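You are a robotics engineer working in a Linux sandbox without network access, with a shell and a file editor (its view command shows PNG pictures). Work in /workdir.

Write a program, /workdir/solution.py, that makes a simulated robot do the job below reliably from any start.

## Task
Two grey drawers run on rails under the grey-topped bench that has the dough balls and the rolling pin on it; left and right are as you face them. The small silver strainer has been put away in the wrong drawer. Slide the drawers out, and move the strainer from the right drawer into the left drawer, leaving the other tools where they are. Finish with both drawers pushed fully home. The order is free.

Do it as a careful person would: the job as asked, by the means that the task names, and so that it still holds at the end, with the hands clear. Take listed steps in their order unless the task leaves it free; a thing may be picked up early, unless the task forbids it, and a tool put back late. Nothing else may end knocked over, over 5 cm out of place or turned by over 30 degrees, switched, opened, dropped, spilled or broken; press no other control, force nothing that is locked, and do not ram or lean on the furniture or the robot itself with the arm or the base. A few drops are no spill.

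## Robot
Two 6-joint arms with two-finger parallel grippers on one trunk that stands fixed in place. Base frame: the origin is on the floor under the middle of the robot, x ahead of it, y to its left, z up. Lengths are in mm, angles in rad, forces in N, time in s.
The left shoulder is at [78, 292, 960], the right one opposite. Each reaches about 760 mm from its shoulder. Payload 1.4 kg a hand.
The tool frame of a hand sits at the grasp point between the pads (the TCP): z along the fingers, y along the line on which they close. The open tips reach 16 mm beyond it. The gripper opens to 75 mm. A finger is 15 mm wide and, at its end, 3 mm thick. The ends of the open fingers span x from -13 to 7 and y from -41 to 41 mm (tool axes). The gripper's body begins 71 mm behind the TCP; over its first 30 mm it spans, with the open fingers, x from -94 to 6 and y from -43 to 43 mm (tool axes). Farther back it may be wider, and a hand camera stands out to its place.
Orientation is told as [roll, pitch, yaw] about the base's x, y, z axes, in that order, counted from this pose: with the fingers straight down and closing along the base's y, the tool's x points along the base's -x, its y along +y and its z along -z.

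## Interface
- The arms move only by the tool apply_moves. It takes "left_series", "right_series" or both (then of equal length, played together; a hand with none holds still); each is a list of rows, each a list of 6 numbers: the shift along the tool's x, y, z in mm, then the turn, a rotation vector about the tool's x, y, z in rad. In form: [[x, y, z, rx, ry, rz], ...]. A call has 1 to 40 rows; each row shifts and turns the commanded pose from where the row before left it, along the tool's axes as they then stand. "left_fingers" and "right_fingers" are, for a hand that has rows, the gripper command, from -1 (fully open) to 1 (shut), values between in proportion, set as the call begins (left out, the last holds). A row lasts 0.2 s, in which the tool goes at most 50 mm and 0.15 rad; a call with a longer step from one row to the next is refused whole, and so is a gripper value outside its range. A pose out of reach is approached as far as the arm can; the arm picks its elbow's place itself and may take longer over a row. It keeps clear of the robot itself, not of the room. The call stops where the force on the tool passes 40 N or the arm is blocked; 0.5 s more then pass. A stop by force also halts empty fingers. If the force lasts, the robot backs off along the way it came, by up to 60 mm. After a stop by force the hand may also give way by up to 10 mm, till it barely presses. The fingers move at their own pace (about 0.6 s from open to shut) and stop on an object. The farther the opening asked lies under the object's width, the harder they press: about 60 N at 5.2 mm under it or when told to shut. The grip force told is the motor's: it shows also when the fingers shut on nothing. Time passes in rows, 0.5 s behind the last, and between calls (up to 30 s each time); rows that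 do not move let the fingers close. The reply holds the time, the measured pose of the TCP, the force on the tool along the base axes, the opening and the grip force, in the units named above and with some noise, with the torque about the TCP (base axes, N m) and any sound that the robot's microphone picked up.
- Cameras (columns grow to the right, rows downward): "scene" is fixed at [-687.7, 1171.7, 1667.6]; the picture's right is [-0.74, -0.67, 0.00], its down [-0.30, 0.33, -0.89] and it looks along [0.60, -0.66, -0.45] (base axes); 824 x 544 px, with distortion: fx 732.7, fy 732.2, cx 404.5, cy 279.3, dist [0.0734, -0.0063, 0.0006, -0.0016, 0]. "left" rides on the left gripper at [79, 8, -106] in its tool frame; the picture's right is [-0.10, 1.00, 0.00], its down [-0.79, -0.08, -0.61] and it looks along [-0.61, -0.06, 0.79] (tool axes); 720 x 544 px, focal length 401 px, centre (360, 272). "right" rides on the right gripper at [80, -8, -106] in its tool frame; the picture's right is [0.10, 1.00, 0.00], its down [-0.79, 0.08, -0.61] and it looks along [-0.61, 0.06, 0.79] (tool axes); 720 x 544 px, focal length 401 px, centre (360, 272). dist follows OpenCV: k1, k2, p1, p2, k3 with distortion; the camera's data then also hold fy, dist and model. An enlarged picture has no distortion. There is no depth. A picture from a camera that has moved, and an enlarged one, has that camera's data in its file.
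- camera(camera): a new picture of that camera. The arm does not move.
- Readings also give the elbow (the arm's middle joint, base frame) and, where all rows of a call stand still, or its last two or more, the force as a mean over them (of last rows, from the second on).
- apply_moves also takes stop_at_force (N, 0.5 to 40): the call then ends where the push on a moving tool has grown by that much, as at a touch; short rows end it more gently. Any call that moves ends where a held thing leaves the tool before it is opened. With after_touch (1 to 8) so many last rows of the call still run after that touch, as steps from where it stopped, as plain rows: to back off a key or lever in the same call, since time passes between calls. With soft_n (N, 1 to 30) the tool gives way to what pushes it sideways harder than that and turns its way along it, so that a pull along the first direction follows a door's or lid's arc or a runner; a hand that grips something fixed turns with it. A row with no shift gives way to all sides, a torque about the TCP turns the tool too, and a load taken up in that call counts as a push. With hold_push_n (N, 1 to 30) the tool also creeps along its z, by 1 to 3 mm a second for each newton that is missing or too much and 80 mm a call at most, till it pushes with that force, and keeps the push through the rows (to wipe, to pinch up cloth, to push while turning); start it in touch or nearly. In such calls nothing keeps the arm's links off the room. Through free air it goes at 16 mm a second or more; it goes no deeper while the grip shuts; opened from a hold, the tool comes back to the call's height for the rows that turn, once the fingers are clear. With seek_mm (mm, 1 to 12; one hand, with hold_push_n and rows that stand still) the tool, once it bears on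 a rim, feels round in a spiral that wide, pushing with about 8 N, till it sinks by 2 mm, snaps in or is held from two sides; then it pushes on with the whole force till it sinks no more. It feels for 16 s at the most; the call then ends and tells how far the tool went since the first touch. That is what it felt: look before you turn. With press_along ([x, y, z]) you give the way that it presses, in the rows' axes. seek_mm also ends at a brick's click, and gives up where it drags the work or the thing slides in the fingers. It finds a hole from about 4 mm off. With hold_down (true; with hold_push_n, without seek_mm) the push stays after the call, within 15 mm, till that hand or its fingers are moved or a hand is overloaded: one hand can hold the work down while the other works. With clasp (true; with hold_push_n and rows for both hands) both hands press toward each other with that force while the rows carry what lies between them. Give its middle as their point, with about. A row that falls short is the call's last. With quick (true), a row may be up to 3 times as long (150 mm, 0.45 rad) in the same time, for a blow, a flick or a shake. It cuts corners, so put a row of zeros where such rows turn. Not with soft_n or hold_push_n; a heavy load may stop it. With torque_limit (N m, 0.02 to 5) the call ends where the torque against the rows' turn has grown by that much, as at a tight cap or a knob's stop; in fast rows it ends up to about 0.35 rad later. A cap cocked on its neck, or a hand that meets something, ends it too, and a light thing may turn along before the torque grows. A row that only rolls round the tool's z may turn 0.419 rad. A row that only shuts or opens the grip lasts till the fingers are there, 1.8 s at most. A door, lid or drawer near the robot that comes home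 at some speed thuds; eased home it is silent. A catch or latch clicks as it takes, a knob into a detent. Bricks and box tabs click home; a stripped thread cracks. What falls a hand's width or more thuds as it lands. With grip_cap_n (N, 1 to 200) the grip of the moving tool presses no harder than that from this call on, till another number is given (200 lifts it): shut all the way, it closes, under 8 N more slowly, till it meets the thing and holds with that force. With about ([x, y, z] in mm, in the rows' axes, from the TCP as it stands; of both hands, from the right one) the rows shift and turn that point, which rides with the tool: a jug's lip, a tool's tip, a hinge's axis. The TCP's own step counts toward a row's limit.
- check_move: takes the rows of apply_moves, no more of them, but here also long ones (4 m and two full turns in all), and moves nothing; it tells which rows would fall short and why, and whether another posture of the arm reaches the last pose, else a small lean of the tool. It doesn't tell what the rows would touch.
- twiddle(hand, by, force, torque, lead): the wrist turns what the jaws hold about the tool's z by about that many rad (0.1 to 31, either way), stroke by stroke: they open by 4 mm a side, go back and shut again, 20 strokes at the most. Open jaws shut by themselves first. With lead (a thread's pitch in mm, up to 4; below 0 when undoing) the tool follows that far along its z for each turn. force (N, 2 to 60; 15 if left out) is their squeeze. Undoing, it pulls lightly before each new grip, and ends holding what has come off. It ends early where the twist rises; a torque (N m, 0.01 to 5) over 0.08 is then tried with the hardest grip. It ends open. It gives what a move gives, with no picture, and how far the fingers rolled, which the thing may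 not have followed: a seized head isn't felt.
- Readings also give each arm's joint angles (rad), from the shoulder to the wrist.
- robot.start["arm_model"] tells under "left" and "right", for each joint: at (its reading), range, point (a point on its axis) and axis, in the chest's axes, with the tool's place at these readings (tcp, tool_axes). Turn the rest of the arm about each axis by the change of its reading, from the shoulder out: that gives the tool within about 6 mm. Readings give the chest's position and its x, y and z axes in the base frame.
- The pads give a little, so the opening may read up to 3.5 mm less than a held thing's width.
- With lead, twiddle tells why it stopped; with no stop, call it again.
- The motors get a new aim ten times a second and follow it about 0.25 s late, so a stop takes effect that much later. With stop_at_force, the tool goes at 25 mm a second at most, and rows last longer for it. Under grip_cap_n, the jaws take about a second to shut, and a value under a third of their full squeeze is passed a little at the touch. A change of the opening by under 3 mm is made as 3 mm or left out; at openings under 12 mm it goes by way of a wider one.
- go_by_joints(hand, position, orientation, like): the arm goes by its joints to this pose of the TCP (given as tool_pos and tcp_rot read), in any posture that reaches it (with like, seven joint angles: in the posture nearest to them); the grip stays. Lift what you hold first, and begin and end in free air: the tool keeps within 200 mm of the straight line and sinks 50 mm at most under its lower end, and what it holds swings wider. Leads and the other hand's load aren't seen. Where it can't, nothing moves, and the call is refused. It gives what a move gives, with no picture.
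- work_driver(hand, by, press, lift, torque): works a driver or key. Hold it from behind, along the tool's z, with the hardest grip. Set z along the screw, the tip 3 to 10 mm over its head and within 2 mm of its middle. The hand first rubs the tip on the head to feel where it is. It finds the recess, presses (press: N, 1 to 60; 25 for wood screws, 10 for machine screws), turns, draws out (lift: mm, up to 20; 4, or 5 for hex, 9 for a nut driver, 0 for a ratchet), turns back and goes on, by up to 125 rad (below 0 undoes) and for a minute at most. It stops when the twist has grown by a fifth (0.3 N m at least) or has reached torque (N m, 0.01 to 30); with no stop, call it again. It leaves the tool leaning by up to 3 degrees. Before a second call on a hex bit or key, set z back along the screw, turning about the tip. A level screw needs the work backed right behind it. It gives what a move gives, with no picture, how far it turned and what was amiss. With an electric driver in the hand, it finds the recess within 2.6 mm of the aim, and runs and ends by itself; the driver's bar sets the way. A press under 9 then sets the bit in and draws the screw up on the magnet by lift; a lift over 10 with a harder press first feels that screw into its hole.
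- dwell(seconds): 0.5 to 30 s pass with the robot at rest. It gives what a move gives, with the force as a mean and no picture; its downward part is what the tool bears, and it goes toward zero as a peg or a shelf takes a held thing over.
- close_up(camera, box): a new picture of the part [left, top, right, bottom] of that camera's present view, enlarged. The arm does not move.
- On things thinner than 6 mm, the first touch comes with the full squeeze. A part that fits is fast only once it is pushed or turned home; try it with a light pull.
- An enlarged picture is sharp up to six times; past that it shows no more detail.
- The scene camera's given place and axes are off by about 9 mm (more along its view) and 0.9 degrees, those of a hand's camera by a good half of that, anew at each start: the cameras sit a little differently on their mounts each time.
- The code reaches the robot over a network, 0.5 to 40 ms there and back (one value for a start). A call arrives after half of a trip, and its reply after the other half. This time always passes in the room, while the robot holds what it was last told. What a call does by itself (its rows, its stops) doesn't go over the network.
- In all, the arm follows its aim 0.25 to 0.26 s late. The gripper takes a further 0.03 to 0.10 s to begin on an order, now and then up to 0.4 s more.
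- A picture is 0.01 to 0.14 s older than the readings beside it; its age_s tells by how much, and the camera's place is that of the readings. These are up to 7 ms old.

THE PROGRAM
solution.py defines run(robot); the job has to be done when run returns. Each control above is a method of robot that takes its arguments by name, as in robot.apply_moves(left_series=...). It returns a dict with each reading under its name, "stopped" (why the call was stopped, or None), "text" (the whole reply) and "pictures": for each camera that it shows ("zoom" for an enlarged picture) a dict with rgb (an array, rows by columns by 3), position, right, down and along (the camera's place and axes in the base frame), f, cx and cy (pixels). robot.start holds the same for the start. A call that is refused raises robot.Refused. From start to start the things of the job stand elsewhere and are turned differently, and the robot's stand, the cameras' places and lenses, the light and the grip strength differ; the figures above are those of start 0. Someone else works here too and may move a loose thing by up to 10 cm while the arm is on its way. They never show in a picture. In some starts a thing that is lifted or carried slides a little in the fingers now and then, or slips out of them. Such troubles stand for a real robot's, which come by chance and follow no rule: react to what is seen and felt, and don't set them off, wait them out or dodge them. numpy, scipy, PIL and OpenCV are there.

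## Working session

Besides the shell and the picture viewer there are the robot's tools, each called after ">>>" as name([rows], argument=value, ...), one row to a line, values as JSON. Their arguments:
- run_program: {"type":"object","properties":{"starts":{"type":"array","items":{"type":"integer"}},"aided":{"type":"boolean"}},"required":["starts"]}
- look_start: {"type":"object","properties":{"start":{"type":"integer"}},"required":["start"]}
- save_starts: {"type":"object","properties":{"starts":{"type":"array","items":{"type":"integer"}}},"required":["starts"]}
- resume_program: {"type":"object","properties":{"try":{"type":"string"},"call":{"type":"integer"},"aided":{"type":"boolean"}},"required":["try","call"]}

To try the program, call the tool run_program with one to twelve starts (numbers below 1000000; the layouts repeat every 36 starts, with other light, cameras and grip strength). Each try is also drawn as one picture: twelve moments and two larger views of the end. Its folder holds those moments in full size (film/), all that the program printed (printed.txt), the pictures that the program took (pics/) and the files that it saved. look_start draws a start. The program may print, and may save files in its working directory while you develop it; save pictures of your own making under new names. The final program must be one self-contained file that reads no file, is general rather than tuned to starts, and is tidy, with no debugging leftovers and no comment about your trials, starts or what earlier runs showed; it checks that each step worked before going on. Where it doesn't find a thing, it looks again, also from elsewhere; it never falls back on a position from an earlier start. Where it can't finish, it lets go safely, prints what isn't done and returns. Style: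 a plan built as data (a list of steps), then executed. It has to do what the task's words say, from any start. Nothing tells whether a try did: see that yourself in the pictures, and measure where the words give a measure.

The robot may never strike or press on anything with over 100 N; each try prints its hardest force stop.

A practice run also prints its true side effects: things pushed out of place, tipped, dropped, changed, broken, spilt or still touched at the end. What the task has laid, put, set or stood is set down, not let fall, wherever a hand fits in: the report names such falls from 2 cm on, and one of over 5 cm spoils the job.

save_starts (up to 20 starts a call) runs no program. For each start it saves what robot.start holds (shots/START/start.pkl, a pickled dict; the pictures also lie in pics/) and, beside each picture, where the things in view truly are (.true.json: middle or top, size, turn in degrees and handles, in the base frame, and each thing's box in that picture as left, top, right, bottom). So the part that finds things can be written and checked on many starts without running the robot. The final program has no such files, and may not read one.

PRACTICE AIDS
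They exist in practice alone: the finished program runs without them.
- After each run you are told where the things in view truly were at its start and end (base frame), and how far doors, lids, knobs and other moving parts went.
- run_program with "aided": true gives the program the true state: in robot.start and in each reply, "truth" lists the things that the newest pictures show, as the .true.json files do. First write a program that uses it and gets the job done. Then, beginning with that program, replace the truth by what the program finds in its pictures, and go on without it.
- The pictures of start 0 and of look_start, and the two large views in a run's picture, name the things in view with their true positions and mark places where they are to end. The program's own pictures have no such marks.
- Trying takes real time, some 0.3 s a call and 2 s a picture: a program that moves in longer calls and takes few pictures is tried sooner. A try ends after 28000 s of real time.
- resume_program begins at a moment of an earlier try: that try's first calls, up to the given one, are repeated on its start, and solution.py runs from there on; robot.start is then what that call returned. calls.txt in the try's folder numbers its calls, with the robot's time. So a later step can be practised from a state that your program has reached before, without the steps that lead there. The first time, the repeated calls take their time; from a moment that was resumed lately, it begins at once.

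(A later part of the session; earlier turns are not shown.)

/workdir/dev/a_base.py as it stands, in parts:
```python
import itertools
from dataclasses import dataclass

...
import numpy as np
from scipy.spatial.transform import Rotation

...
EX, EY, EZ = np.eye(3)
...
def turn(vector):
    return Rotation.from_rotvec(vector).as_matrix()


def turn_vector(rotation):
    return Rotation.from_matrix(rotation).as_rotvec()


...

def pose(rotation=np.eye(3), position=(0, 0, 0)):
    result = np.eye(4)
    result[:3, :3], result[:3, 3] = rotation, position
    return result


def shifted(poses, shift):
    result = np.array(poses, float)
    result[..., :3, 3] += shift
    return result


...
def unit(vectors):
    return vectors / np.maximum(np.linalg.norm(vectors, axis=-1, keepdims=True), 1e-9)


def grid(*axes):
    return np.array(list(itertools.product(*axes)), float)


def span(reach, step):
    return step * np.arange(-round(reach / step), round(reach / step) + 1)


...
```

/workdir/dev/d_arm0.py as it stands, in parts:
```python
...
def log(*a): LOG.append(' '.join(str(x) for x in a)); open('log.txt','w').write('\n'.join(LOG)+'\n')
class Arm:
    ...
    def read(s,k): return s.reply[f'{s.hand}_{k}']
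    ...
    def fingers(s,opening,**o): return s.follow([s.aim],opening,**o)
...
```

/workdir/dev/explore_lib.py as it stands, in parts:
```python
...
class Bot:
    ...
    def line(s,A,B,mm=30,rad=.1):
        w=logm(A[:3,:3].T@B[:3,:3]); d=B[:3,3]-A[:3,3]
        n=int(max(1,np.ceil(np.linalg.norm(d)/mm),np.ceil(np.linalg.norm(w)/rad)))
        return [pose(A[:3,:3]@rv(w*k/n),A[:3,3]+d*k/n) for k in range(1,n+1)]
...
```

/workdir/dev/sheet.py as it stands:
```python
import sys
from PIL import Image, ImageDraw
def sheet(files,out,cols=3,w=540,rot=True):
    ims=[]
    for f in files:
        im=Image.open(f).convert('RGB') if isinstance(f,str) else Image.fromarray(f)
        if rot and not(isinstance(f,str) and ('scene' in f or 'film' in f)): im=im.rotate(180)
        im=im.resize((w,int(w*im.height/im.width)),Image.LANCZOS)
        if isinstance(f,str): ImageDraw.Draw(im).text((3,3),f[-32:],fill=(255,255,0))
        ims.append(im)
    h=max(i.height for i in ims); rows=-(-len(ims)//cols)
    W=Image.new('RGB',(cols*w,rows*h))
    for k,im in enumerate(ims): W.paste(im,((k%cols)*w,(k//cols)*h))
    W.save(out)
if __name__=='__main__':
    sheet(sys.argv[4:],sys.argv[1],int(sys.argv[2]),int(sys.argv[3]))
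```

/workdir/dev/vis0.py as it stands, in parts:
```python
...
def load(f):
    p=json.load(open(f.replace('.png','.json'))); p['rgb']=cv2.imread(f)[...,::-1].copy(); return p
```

```bash
cd /workdir/dev; cat > b_view.py <<'E'

# ---------------------------------------------------------------------------------------------
# Pictures of the hand cameras
# ---------------------------------------------------------------------------------------------

# The two edges of a finger that stand out in its camera's picture, in the tool frame, with y
# counted from the finger's pad.
FINGER_OUTER = np.array([(7, 1.5, 15), (7, 3.8, 4), (7, 5.5, -8), (7, 9.8, -20), (7, 15, -32),
                         (7, 20, -44)])
FINGER_INNER = np.array([(-4, 0, 15), (-13, 0, 6), (-20, 0, -3), (-24.5, 0, -12), (-30, 0, -21),
                         (-36, 0, -30)])


def sample(image, pixels):
    """The image's values at these pixels, interpolated; zero outside it."""
    return map_coordinates(image, [pixels[..., 1], pixels[..., 0]], order=1, prefilter=False)


def samples_along(line, count):
    """Points on every piece of a polyline, and the direction of the line at each."""
    share = (np.arange(count)[:, None, None] + 0.5) / count
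    steps = np.diff(line, axis=0)
    return (line[:-1] + share * steps).reshape(-1, 3), np.tile(unit(steps), (count, 1))


class View:
    """A picture with the pose of the tool as it was read and the camera's place on the tool."""

    def __init__(self, picture, tool, opening, mount_error):
        self.rgb, self.tool, self.opening = picture["rgb"], tool, opening
        self.focal, self.centre = picture["f"], np.array([picture["cx"], picture["cy"]])
        axes = Rotation.from_matrix(np.c_[picture["right"], picture["down"], picture["along"]])
        given = np.linalg.inv(tool) @ pose(axes.as_matrix(), picture["position"])
        self.mount = shifted(given, mount_error)
        self.grey = cv2.cvtColor(self.rgb, cv2.COLOR_RGB2GRAY).astype(np.float32)
        self.light = np.log(cv2.GaussianBlur(self.grey, (0, 0), 1.0) + 8)
        self.slope = [cv2.Sobel(self.light, -1, 1 - k, k) / 8 for k in (0, 1)]

    def pixels(self, camera, points):
        """Where points show, the camera's pose being given in their frame."""
        seen = (points - camera[:3, 3]) @ camera[:3, :3]
        return self.centre + self.focal * seen[..., :2] / np.maximum(seen[..., 2:], 1.0)

    def rays(self, pixels):
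        flat = (pixels - self.centre) / self.focal
        return unit(np.concatenate([flat, np.ones_like(flat[..., :1])], -1))

    def finger_edge(self, edge, side):
        return (edge + self.opening / 2 * EY) * (1, side, 1)

    @cached_property
    def clear(self):
        """One where the gripper does not hide the room, else zero."""
        mask = np.ones(self.grey.shape, np.uint8)
        finger = np.r_[FINGER_OUTER, FINGER_INNER, [(7, 27, -58), (-60, 0, -58)]]
        parts = [self.finger_edge(finger, side) for side in (1, -1)]
        for part in parts + [grid((-60, 10), (-66, 66), (-56, -80))]:
            outline = cv2.convexHull(self.pixels(self.mount, part).astype(np.int32))
            cv2.fillConvexPoly(mask, outline, 0)
        return cv2.erode(mask, np.ones((11, 11)), borderValue=0).astype(np.float32)

    def finger_match(self, errors):
        """How well the fingers' outline shows if the camera sits off its place by each error."""
        edges = [(FINGER_OUTER, 1)] + [(FINGER_INNER, -1)] * (self.opening > 24)
        total = 0
        for (edge, outward), side in itertools.product(edges, (1, -1)):
            points, along = samples_along(self.finger_edge(edge, side), 5)
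            way = unit(self.pixels(self.mount, points + along) - self.pixels(self.mount, points))
            pixels = self.pixels(self.mount, points - errors[:, None])
            rise = sample(self.slope[0], pixels) * way[:, 1] - sample(self.slope[1], pixels) * way[:, 0]
            total = total + np.tanh(outward * side * rise / 0.08).sum(-1)
        return total

    @cached_property
    def lines(self):
        """The straight lines of the room in the picture, as pairs of end pixels."""
        even = (255 * (self.grey / 255) ** 0.6).astype(np.uint8)
        found = cv2.createLineSegmentDetector(cv2.LSD_REFINE_STD, quant=1.2).detect(even)[0]
        ends = np.zeros((0, 2, 2)) if found is None else found.reshape(-1, 2, 2).astype(float)
        inner = ends[:, :1] + np.linspace(0.1, 0.9, 5)[:, None] * np.diff(ends, axis=1)
        long = np.linalg.norm(ends[:, 1] - ends[:, 0], axis=-1) > 14
        return ends[long & (sample(self.clear, inner).mean(-1) > 0.5)]


def mount_error(views):
    """How far the camera sits from the place that the views assume, told by the fingers."""
    best = np.zeros(3)
    for reach, step in ((13.5, 1.5), (1.6, 0.4)):
        errors = best + grid(*[span(reach, step)] * 3)
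        best = errors[np.argmax(sum(view.finger_match(errors) for view in views))]
    return best
E
sed -i 's/^from dataclasses import dataclass/import re\nfrom dataclasses import dataclass\nfrom functools import cached_property/; s/^from scipy.spatial.transform import Rotation/from scipy.ndimage import map_coordinates\nfrom scipy.spatial.transform import Rotation/' a_base.py
cat > data.py <<'E'
import pickle,glob,json,os,time,sys
for _f in ('a_base.py','b_view.py'): exec(open('/workdir/dev/'+_f).read())
np.set_printoptions(suppress=True,precision=1,linewidth=200)
SIDE={'left':1,'right':-1}
def bench(s):
    th={}
    for c in ['scene','left','right']:
        for t in json.load(open(f'/workdir/shots/{s%36}/pics/000_{c}.true.json'))['things']: th[t['name']]=t
    r,l=[np.array(th[n+' shaping bench drawer']['handles'][0]) for n in('right','left')]
    v=unit(l-r); return pose(np.c_[np.cross(v,EZ),v,EZ],(l+r)/2*[1,1,0])
def raw(f): return pickle.load(open(f,'rb'))
def old_views(pattern='*',runs='00[78]_*'):
    cache='/workdir/dev/mounts.pkl'; M=raw(cache) if os.path.exists(cache) else {}
    for d in sorted(glob.glob('/workdir/runs/'+runs)):
        if '007_start12' in d: continue
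        s=int(d.split('start')[1])
        for h in SIDE:
            if (d,h) not in M:
                ps=[raw(f'{d}/v_{h}_home{t}.pkl') for t in('','_open') if os.path.exists(f'{d}/v_{h}_home{t}.pkl')]
                M[d,h]=mount_error([View(p,p['tool'],p['opening'],np.zeros(3)) for p in ps]); pickle.dump(M,open(cache,'wb'))
        for f in sorted(glob.glob(f'{d}/v_{pattern}.pkl')):
            p=raw(f); v=View(p,p['tool'],p['opening'],M[d,p['hand']]); v.name=f[14:-4]; v.B=bench(s); v.truth={t['name']:t for t in p['truth'] or []}; v.hand=p['hand']
            v.slides={n:v.truth.get(n+' shaping bench drawer',{}).get('now') for n in SIDE}
            yield v
E
python3 - <<'E'
exec(open('data.py').read())
from sheet import sheet
ims=[]
for v in list(old_views('right_*','008_start0'))+list(old_views('right_*','008_start6'))[:2]:
    im=(255*(v.rgb/255.)**.65).astype(np.uint8).copy(); im[v.clear==0,0]//=2
    for a,b in v.lines: cv2.line(im,tuple(a.round().astype(int)),tuple(b.round().astype(int)),(255,0,0))
    ims.append(im); print(v.name,v.slides)
sheet(ims,'../pics/a.png',3,640)
E
```

```text
008_start0/v_right_home {'left': 0.0, 'right': 0.0}
008_start0/v_right_home_open {'left': 0.0, 'right': 0.0}
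008_start0/v_right_left_handle {'left': 0.0, 'right': 307.2}
008_start0/v_right_pre {'left': 0.0, 'right': 0.0}
008_start0/v_right_top_c {'left': 297.3, 'right': 307.2}
008_start0/v_right_top_l {'left': 297.3, 'right': 307.2}
008_start0/v_right_top_r {'left': 297.3, 'right': 307.2}
008_start6/v_right_home {'left': 0.0, 'right': 0.0}
008_start6/v_right_home_open {'left': 0.0, 'right': 0.0}
```

View /workdir/pics/a.png

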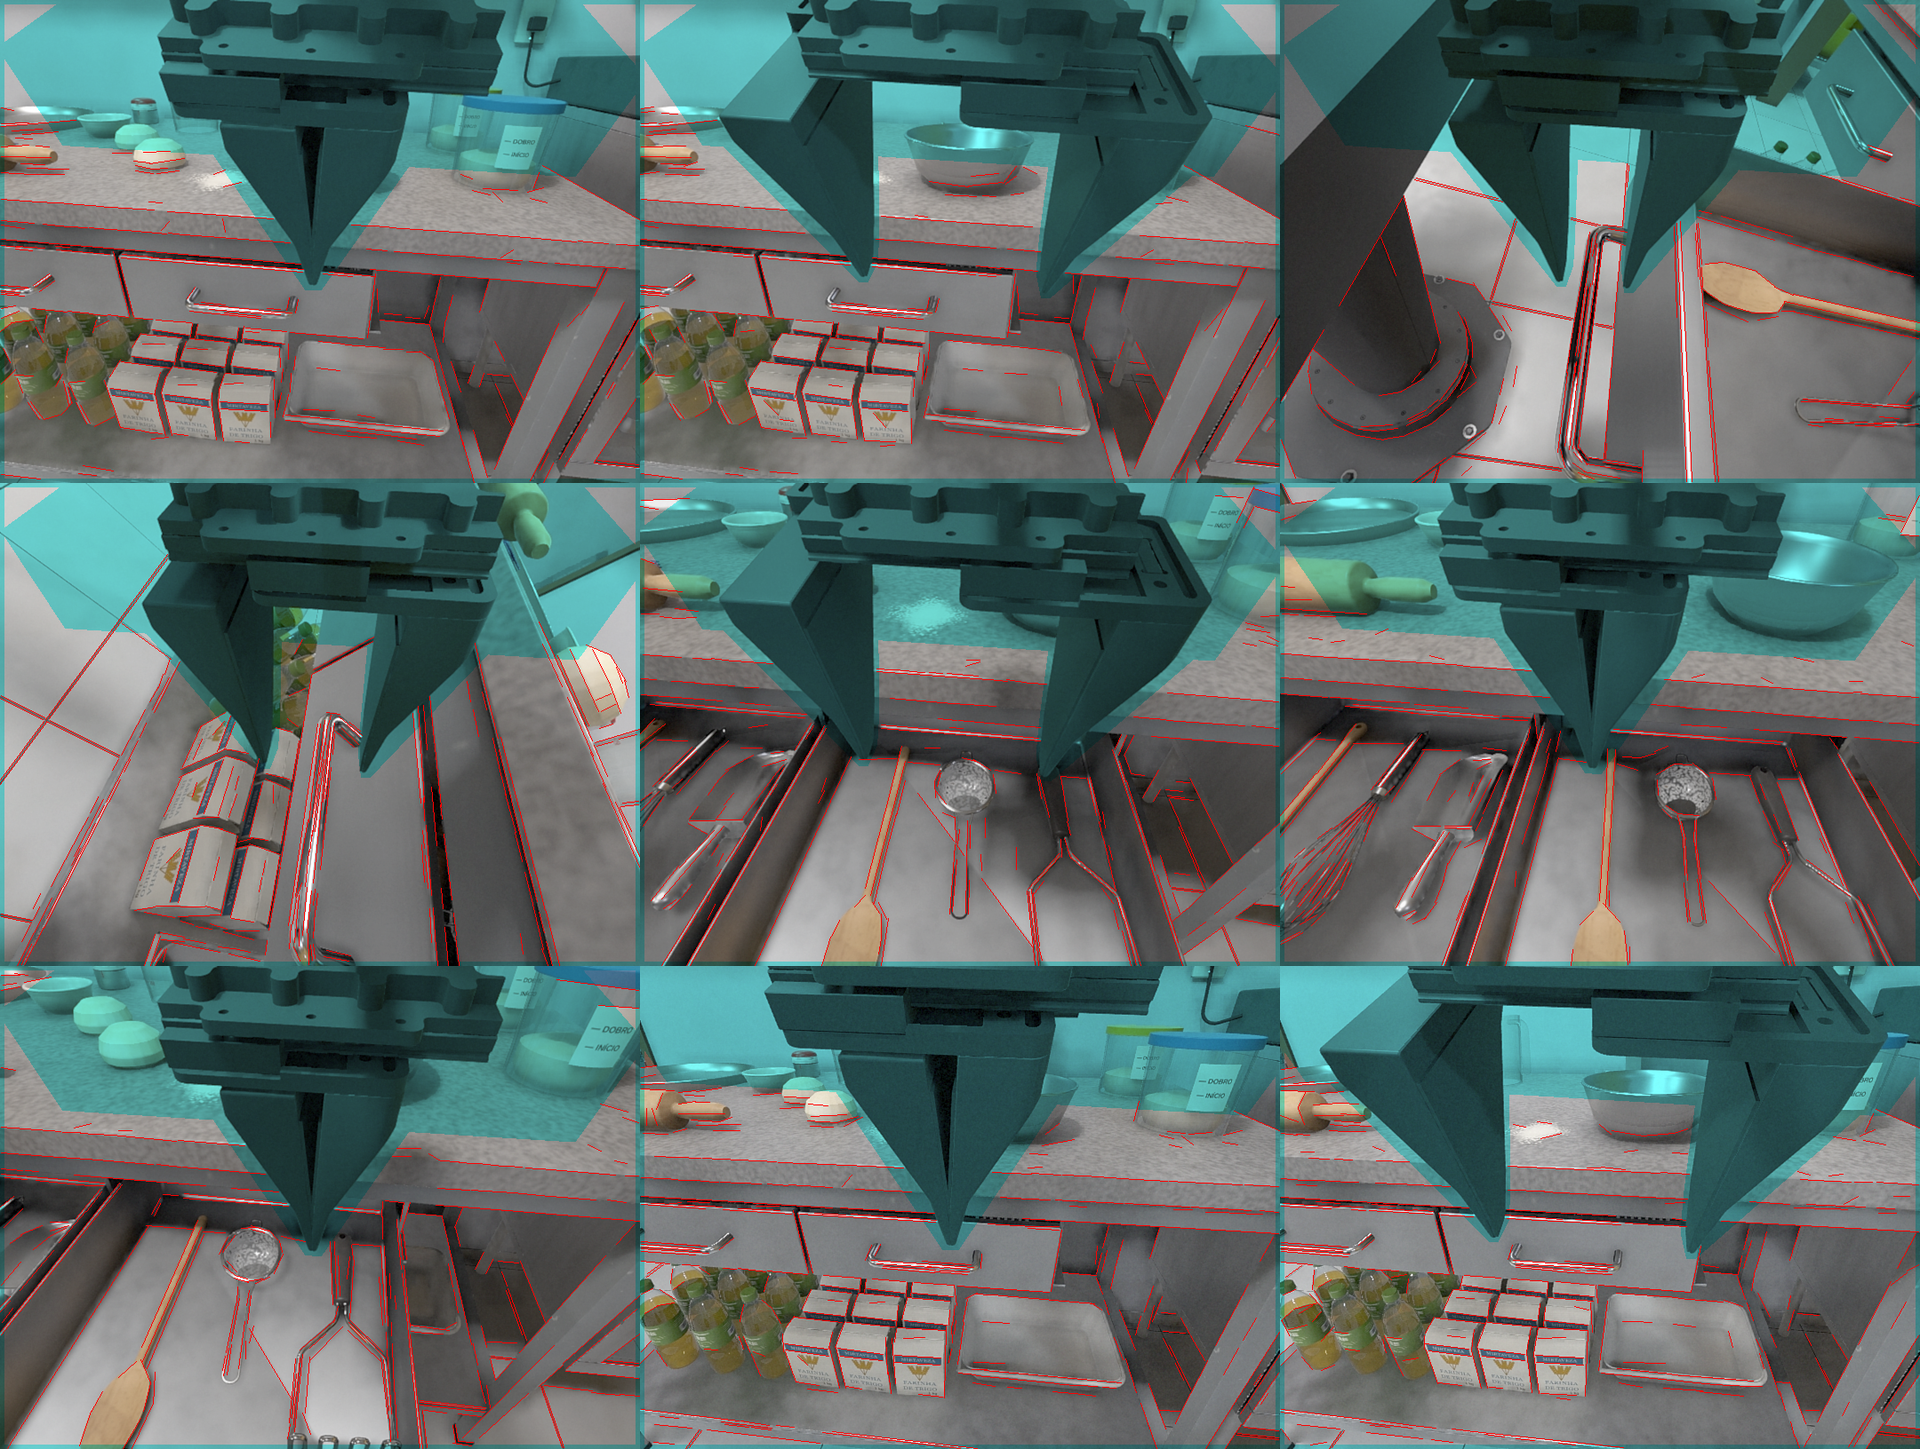

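```bash
cd /workdir/dev; sed -i 's/grid((-60, 10), (-66, 66), (-56, -80))/grid((-40, 10), (-66, 66), (-56, -80))/' b_view.py; cat > c_bench0.py <<'E'
def line_planes(view):
    rays = view.rays(view.lines)
    return unit(np.cross(rays[:, 0], rays[:, 1])), np.linalg.norm(np.diff(view.lines, axis=1)[:, 0], axis=-1)

def square_up(view, guess, yaw_reach):
    """The camera's rotation near guess in which most lines run along the room's three axes."""
    normals, lengths = line_planes(view)
    long = np.argsort(-lengths)[:120]
    leans = Rotation.from_rotvec(np.radians(grid(span(9, 1), span(9, 1), (0,)))).as_matrix()
    yaws = Rotation.from_rotvec(np.radians(span(yaw_reach, 1))[:, None] * EZ).as_matrix()
    tries = (yaws[:, None] @ leans @ guess).reshape(-1, 3, 3).astype(np.float32)
    off = np.abs(tries @ normals[long].T.astype(np.float32)).min(1)
    rotation = tries[np.argmax(np.maximum(1 - (off / 0.03) ** 2, 0) @ lengths[long])].astype(float)
    for width in (0.015, 0.01, 0.006, 0.004, 0.004):
        turned = normals @ rotation.T
        axes = np.eye(3)[np.abs(turned).argmin(1)]
        off = (turned * axes).sum(-1)
        weight = lengths * np.exp(-0.25 * (off / width) ** 2)
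        rotation = turn(-np.linalg.lstsq(np.cross(turned, axes) * weight[:, None], off * weight, rcond=1e-3)[0]) @ rotation
    return Rotation.from_matrix(rotation).as_matrix()
E
cat > t9.py <<'E'
exec(open('data.py').read()); exec(open('c_bench0.py').read())
out=[]
for v in old_views():
    T=np.linalg.inv(v.B)@v.tool; C=T@v.mount
    t=time.time(); R=square_up(v,C[:3,:3],9); t=time.time()-t
    Rt=R@v.mount[:3,:3].T; c=T[:3,3]+Rt@v.mount[:3,3]
    n,l=line_planes(v)
    out.append(dict(name=v.name,R=R,c=c,n=n,l=l,rays=v.rays(v.lines),slides=v.slides,T=T,mount=v.mount))
    if 'start3' in v.name or 'start20' in v.name: print(v.name,np.degrees(turn_vector(R@C[:3,:3].T)),round(t,2),v.slides)
pickle.dump(out,open('obs.pkl','wb'))
E
time python3 t9.py
cat > t10.py <<'E'
exec(open('data.py').read())
O=raw('obs.pkl')
def vote(sel,k,ax,lo,hi,shift,res=1.,keep=None):
    A,Bv=np.meshgrid(np.arange(lo[0],hi[0],res),np.arange(hi[1],lo[1],-res)); acc=np.zeros(A.shape)
    for o in O:
        if not sel(o['name']): continue
        m=o['n']@o['R'].T; c=o['c']+shift(o)
        a=np.zeros(A.shape)
        for n,l in zip(m,o['l']):
            if abs(n[k])<.012 and l>40 and np.abs(n).argmin()==k:
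                d=n[ax[0]]*(A-c[ax[0]])+n[ax[1]]*(Bv-c[ax[1]]); a=np.maximum(a,min(l,150)*np.exp(-.5*(d/1.5)**2))
        acc+=a
    im=cv2.applyColorMap((255*(acc/acc.max())**1.5).astype(np.uint8),cv2.COLORMAP_INFERNO); im=cv2.resize(im,None,fx=3,fy=3)
    for x in range(lo[0],hi[0],20): cv2.putText(im,str(x),(int((x-lo[0])/res*3),10),0,.35,(255,255,255)); cv2.line(im,(int((x-lo[0])/res*3),10),(int((x-lo[0])/res*3),20),(255,255,255))
    for y in range(hi[1],lo[1],-20): cv2.putText(im,'-'+str(y),(0,int((hi[1]-y)/res*3)+3),0,.35,(255,255,255))
    return im
dr=lambda o:'right' if '/v_right' in o['name'] else 'left'
a=vote(lambda n:True,1,(0,2),(-40,660),(160,900),lambda o:0)
b=vote(lambda n:'top' not in n,1,(0,2),(-40,660),(160,900),lambda o:(o['slides'][dr(o)] or 0)*EX)
c=vote(lambda n:'top' in n,0,(1,2),(-60,660),(180,900),lambda o:0)
cv2.imwrite('../pics/a.png',np.hstack([a,b,c]))
E
time python3 t10.py
```

```text
008_start20/v_left_home [1.6 0.7 1.3] 0.04 {'left': 0.0, 'right': 0.0}
008_start20/v_left_home_open [1.7 0.7 1.3] 0.04 {'left': 0.0, 'right': 0.0}
008_start20/v_left_left_handle [ 1.2 -1.6  1.2] 0.04 {'left': 320.0, 'right': 320.0}
008_start20/v_left_pre [0.8 0.1 1.2] 0.04 {'left': 0.0, 'right': 320.0}
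008_start20/v_left_top_c [2.1 0.5 1.3] 0.04 {'left': 320.0, 'right': 320.0}
008_start20/v_left_top_l [2.1 0.8 1. ] 0.04 {'left': 320.0, 'right': 320.0}
008_start20/v_left_top_r [2.2 0.5 1.4] 0.04 {'left': 320.0, 'right': 320.0}
008_start20/v_right_home [-1.1 -3.2  1.4] 0.04 {'left': 0.0, 'right': 0.0}
008_start20/v_right_home_open [-1.2 -3.3  1.4] 0.04 {'left': 0.0, 'right': 0.0}
008_start20/v_right_left_handle [-0.2 -3.1  1.4] 0.04 {'left': 0.0, 'right': 320.0}
008_start20/v_right_pre [-1.5 -3.   1.1] 0.04 {'left': 0.0, 'right': 0.0}
008_start20/v_right_top_c [-0.9 -2.9  2.2] 0.04 {'left': 320.0, 'right': 320.0}
008_start20/v_right_top_l [-0.7 -2.8  1.6] 0.05 {'left': 320.0, 'right': 320.0}
008_start20/v_right_top_r [-1.2 -2.8  1.9] 0.04 {'left': 320.0, 'right': 320.0}
008_start3/v_left_home [-1.4  1.6  1.2] 0.03 {'left': 0.0, 'right': 0.0}
008_start3/v_left_home_open [-1.4  1.6  1.2] 0.03 {'left': 0.0, 'right': 0.0}
008_start3/v_left_left_handle [-0.4  1.6  2. ] 0.03 {'left': 308.8, 'right': 295.4}
008_start3/v_left_pre [-1.6  1.7  0.4] 0.03 {'left': 0.0, 'right': 295.4}
008_start3/v_left_top_c [-1.   1.4  1.6] 0.03 {'left': 308.8, 'right': 295.4}
008_start3/v_left_top_l [-1.4  1.3  1.7] 0.03 {'left': 308.8, 'right': 295.4}
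008_start3/v_left_top_r [-0.8  1.5  1.9] 0.04 {'left': 308.8, 'right': 295.4}
008_start3/v_right_home [ 1.6  0.8 -0.2] 0.03 {'left': 0.0, 'right': 0.0}
008_start3/v_right_home_open [ 1.6  0.8 -0.1] 0.03 {'left': 0.0, 'right': 0.0}
008_start3/v_right_left_handle [ 0.   1.7 -0.7] 0.03 {'left': 0.0, 'right': 295.4}
008_start3/v_right_pre [0.4 1.6 0.9] 0.03 {'left': 0.0, 'right': 0.0}
008_start3/v_right_top_c [ 1.   1.  -0.7] 0.03 {'left': 308.8, 'right': 295.4}
008_start3/v_right_top_l [ 0.8  1.2 -0.6] 0.04 {'left': 308.8, 'right': 295.4}
008_start3/v_right_top_r [ 1.5  0.9 -0.4] 0.03 {'left': 308.8, 'right': 295.4}
real	0m9.842s
user	0m17.144s
sys	0m0.676s

real	0m4.655s
user	0m4.099s
sys	0m0.761s
```

View /workdir/pics/a.png

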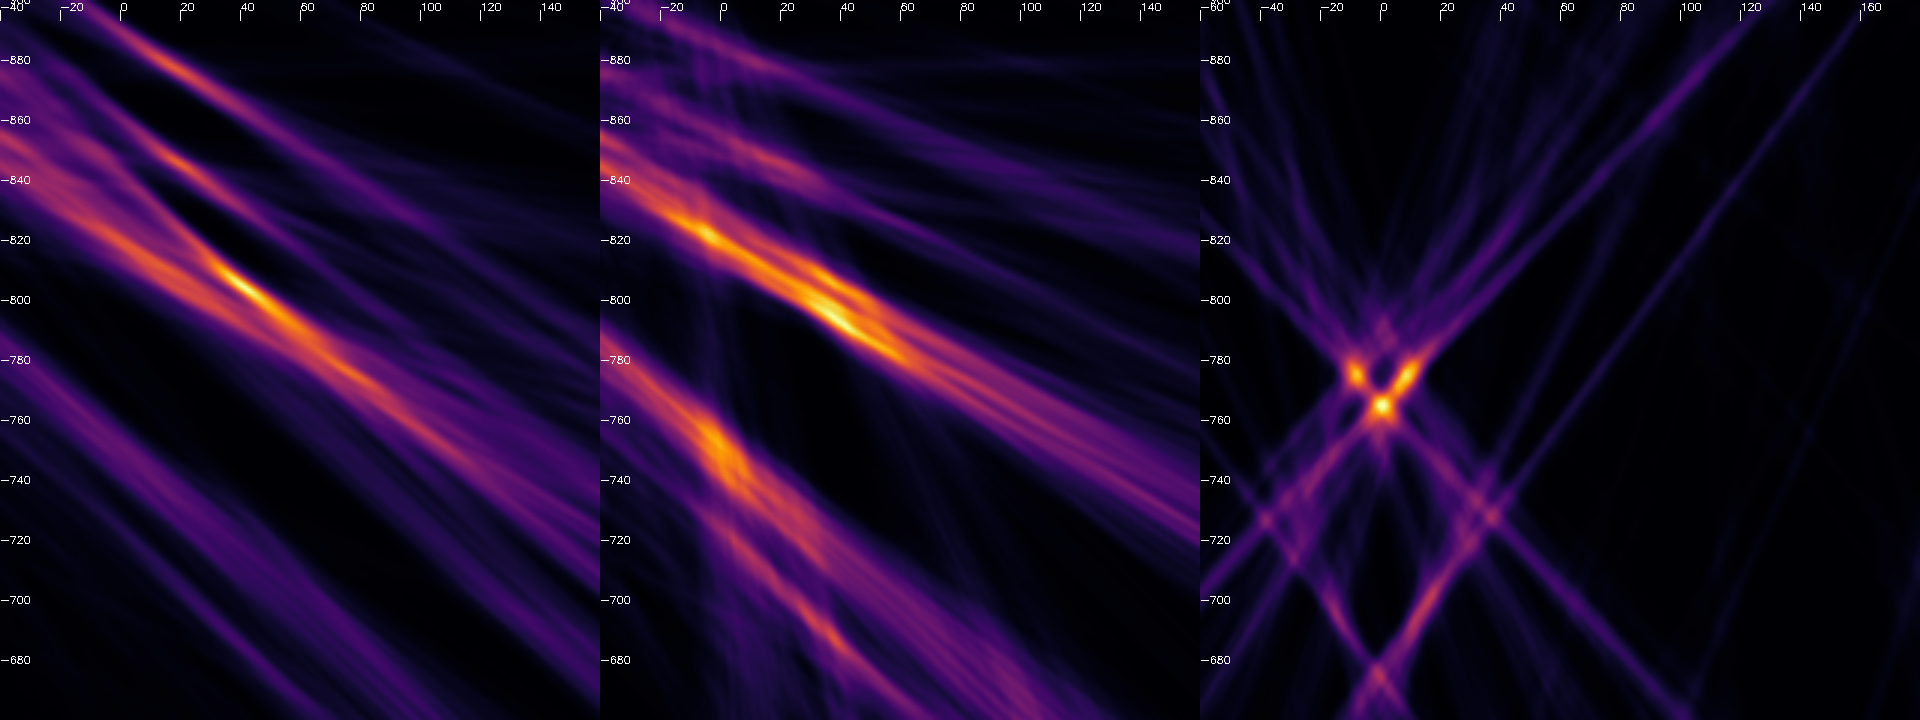

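```bash
cd /workdir/dev; cat > t11.py <<'E'
exec(open('data.py').read()); exec(open('c_bench0.py').read())
from scipy.optimize import least_squares
D0=dict(su=15,sz=848,au=40,az=805,fu=37,ft=796,fb=688,hw=177,fk=55,ro=171,ri=161,rz=775,rzi=775,fl=161,bu=430,bz=775,bur=432,post=72,su2=15)
def model(D,slides):
    g=lambda k:D[k]
    E=[((g('su'),-450,880),1,900,0,0,'slabtop'),((g('su2'),-450,g('sz')),1,900,0,0,'slabbot'),((g('au'),-450,g('az')),1,900,0,0,'apron')]
    for o,n in enumerate(SIDE):
        v=180*SIDE[n]; s=slides[n]; hw=g('hw')
        e=[((g('fu'),-hw,g('ft')),1,2*hw,0,'ftop'),((g('fu'),-hw,g('fb')),1,2*hw,0,'fbot'),((g('fk'),-hw,g('ft')),1,2*hw,0,'fback'),((0,-60,749),1,120,6,'bar'),((0,-60,749),1,120,-6,'bar'),
           ((g('bu'),-150,696),1,300,0,'backfloor'),((g('bur'),-150,g('bz')),1,300,0,'backrim')]
        for k in (1,-1):
            e+=[((g('fu'),k*hw,g('fb')),2,g('ft')-g('fb'),0,'fside'),((70,k*g('ro'),g('rz')),0,350,0,'rimo'),((70,k*g('ri'),g('rzi')),0,350,0,'rimi'),((80,k*g('fl'),696),0,340,0,'floor'),((10,k*g('post'),749),0,26,6,'post'),((10,k*g('post'),749),0,26,-6,'post')]
        E+=[(np.array(p)+[-s,v,0],a,l,r,o+1,t) for p,a,l,r,t in e]
    return E
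def points(D,slides,c):
    P=[];A=[];T=[]
    for (p,a,l,r,o,t),(_,_,l0,*_) in zip(model(D,slides),model(D0,slides)):
        n=max(int(l0/10),2); ax=np.eye(3)[a]; q=np.array(p,float)+((np.arange(n)+.5)/n*l)[:,None]*ax
        if r: q=q+r*unit(np.cross(ax,q-c))
        P.append(q); A.append(np.tile(ax,(n,1))); T+=[t]*n
    return np.concatenate(P),np.concatenate(A),np.array(T)
def boxes(slides):
    b=[((15,-900,848),(700,900,880)),((40,-900,805),(700,900,850))]
    for n,s in slides.items():
        v=180*SIDE[n]; b+=[((37-s,v-177,688),(55-s,v+177,796)),((55-s,v-168,690),(435-s,v-161,775)),((55-s,v+161,690),(435-s,v+168,775)),((55-s,v-168,688),(435-s,v+168,696))]
    return np.array(b,float)
def visible(P,c,B):
    d=(P-c)[:,None]+1e-9; a=(B[:,0]+2.5-c)/d; b=(B[:,1]-2.5-c)/d
    t0=np.minimum(a,b).max(-1); t1=np.maximum(a,b).min(-1)
    return ~((t0<t1)&(t0<1)&(t1>0)).any(-1)
def match(v,C,P,A):
    q=v.pixels(C,P); w=unit(v.pixels(C,P+A)-q); L=v.lines; d=L[:,1]-L[:,0]; ln=np.linalg.norm(d,axis=1); d=d/ln[:,None]; n=d[:,::-1]*[1,-1]
    rel=q[:,None]-L[:,0]; al=(rel*d).sum(-1); off=(rel*n).sum(-1)
    ok=(al>-3)&(al<ln+3)&(np.abs(w@n.T)<.03+1.5/ln)
    cost=np.where(ok,np.abs(off),99); j=cost.argmin(1)
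    return n[j],(n[j]*L[j,0]).sum(-1),cost.min(1),sample(v.clear,q)>.5
if __name__=='__main__':
    O={o['name']:o for o in raw('obs.pkl')}
    V=[v for v in old_views() if 'home_open' not in v.name and None not in v.slides.values()]
    for v in V: o=O[v.name]; v.C0=pose(o['R'],o['c']); v.x=np.zeros(6)
    cam=lambda v,x:pose(turn(x[3:]*.001)@v.C0[:3,:3],v.C0[:3,3]+x[:3])
    D=dict(D0); keys=list(D)
    for it,sg in enumerate((5,4,4,3,3,2.5,2,2,1.5,1.5,1.5)):
        H=np.eye(len(keys))*1e-2; g=np.zeros(len(keys)); back=[]; stat={}
        for v in V:
            C=cam(v,v.x); P,A,T=points(D,v.slides,C[:3,3]); k=visible(P,C[:3,3],boxes(v.slides))&(((P-C[:3,3])@C[:3,2])>40)
            n,b,cost,clear=match(v,C,P,A); k&=clear
            w=np.exp(-.25*(cost/sg)**2)*k/3
            res=lambda C,P:((v.pixels(C,P)*n).sum(-1)-b)*w
            r=res(C,P); Jx=np.array([(res(cam(v,v.x+.01*e),P)-r)/.01 for e in np.eye(6)]).T
            Jd=np.array([(res(C,points({**D,q:D[q]+.01},v.slides,C[:3,3])[0])-r)/.01 for q in keys]).T
            pr=1/np.array([3,3,3,2,2,2.])**2; Hx=np.linalg.inv(Jx.T@Jx+np.diag(pr)); gx=Jx.T@r+pr*v.x; W=Jd.T@Jx
            H+=Jd.T@Jd-W@Hx@W.T; g+=Jd.T@r-W@Hx@gx; back.append((Hx,gx,W))
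            for t in set(T): s=stat.setdefault(t,[0,0]); s[0]+=(k&(T==t)).sum(); s[1]+=(k&(T==t)&(cost<1.5)).sum()
        dd=-np.linalg.solve(H,g)
        for q,x in zip(keys,dd): D[q]+=x
        for v,(Hx,gx,W) in zip(V,back): v.x-=Hx@(gx+W.T@dd)
        if it%2==0: print({q:round(float(x),1) for q,x in D.items()})
    print({t:(int(a),round(float(b/max(a,1)),2)) for t,(a,b) in stat.items()})
    for tag in ('home','pre','left_handle','top'):
        X=np.array([v.x for v in V if tag in v.name]); print(tag,X.mean(0),X.std(0),np.abs(X).max(0))
    pickle.dump((D,{v.name:cam(v,v.x) for v in V}),open('ba.pkl','wb'))
    from sheet import sheet
    ims=[]
    for v in [v for v in V if 'start10/' in v.name and 'v_right' in v.name]:
        C=cam(v,v.x); P,A,T=points(D,v.slides,C[:3,3]); k=visible(P,C[:3,3],boxes(v.slides))&(((P-C[:3,3])@C[:3,2])>40); n,b,cost,clear=match(v,C,P,A)
        im=(255*(v.rgb/255.)**.65).astype(np.uint8).copy()
        for q,c in zip(v.pixels(C,P)[k&clear],cost[k&clear]): cv2.circle(im,tuple(q.round().astype(int)),1,(0,255,0) if c<1.5 else (255,0,0),-1)
        ims.append(im)
    sheet(ims,'../pics/a.png',3,660)
E
time OMP_NUM_THREADS=1 python3 t11.py
```

```text
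{'su': 13.9, 'sz': 847.2, 'au': 39.7, 'az': 804.7, 'fu': 37.0, 'ft': 796.7, 'fb': 687.8, 'hw': 177.5, 'fk': 52.5, 'ro': 171.3, 'ri': 163.9, 'rz': 776.2, 'rzi': 777.6, 'fl': 164.7, 'bu': 440.5, 'bz': 779.5, 'bur': 434.7, 'post': 72.3, 'su2': 16.4}
{'su': 13.2, 'sz': 847.0, 'au': 39.0, 'az': 805.3, 'fu': 36.7, 'ft': 797.7, 'fb': 687.8, 'hw': 177.3, 'fk': 50.0, 'ro': 171.3, 'ri': 169.0, 'rz': 775.4, 'rzi': 776.9, 'fl': 164.7, 'bu': 443.1, 'bz': 779.2, 'bur': 442.4, 'post': 72.0, 'su2': 16.6}
{'su': 13.3, 'sz': 847.0, 'au': 38.4, 'az': 806.1, 'fu': 36.9, 'ft': 797.8, 'fb': 687.6, 'hw': 177.0, 'fk': 49.8, 'ro': 171.3, 'ri': 170.3, 'rz': 775.4, 'rzi': 775.7, 'fl': 164.7, 'bu': 443.3, 'bz': 777.1, 'bur': 450.6, 'post': 71.4, 'su2': 16.8}
{'su': 13.1, 'sz': 846.9, 'au': 37.5, 'az': 806.8, 'fu': 36.9, 'ft': 797.7, 'fb': 687.5, 'hw': 176.8, 'fk': 50.0, 'ro': 171.1, 'ri': 170.5, 'rz': 775.4, 'rzi': 775.5, 'fl': 164.7, 'bu': 443.2, 'bz': 776.6, 'bur': 452.1, 'post': 71.1, 'su2': 16.8}
{'su': 13.1, 'sz': 846.8, 'au': 37.5, 'az': 806.8, 'fu': 36.9, 'ft': 797.7, 'fb': 687.5, 'hw': 176.7, 'fk': 50.2, 'ro': 170.8, 'ri': 170.5, 'rz': 775.4, 'rzi': 775.5, 'fl': 164.7, 'bu': 443.1, 'bz': 776.4, 'bur': 452.6, 'post': 70.8, 'su2': 17.0}
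{'su': 13.1, 'sz': 846.6, 'au': 37.6, 'az': 806.8, 'fu': 36.9, 'ft': 797.7, 'fb': 687.5, 'hw': 176.7, 'fk': 50.3, 'ro': 170.4, 'ri': 170.4, 'rz': 775.6, 'rzi': 775.6, 'fl': 164.7, 'bu': 443.1, 'bz': 776.3, 'bur': 453.1, 'post': 70.6, 'su2': 17.2}
{np.str_('backfloor'): (2647, 0.85), np.str_('bar'): (2318, 0.66), np.str_('slabtop'): (4156, 0.88), np.str_('rimi'): (5749, 0.77), np.str_('fbot'): (2842, 0.73), np.str_('fside'): (1103, 0.83), np.str_('ftop'): (1954, 0.86), np.str_('fback'): (2066, 0.64), np.str_('slabbot'): (5108, 0.85), np.str_('apron'): (5862, 0.82), np.str_('rimo'): (5748, 0.77), np.str_('floor'): (0, 0.0), np.str_('backrim'): (122, 0.7), np.str_('post'): (545, 0.48)}
home [-1.1  0.8  1.  -0.3  0.2  0.4] [1.  1.7 3.3 0.5 0.7 0.7] [3.  4.4 6.9 1.3 2.2 2.6]
pre [-0.8 -0.   1.1  0.  -0.1 -0.1] [2.3 2.3 2.3 0.4 0.3 0.3] [5.4 5.7 7.2 0.8 0.8 0.8]
left_handle [ 0.9 -0.5  1.1 -0.   0.7 -0.1] [2.9 2.7 2.8 1.1 1.3 0.6] [5.7 5.6 9.9 2.9 4.  1.8]
top [-1.2 -0.2 -0.1 -0.2  0.1 -0.2] [1.8 2.3 1.7 0.8 0.7 0.6] [12.7  8.   4.   3.3  2.3  1.5]
real	1m10.658s
user	1m5.211s
sys	0m5.422s
```

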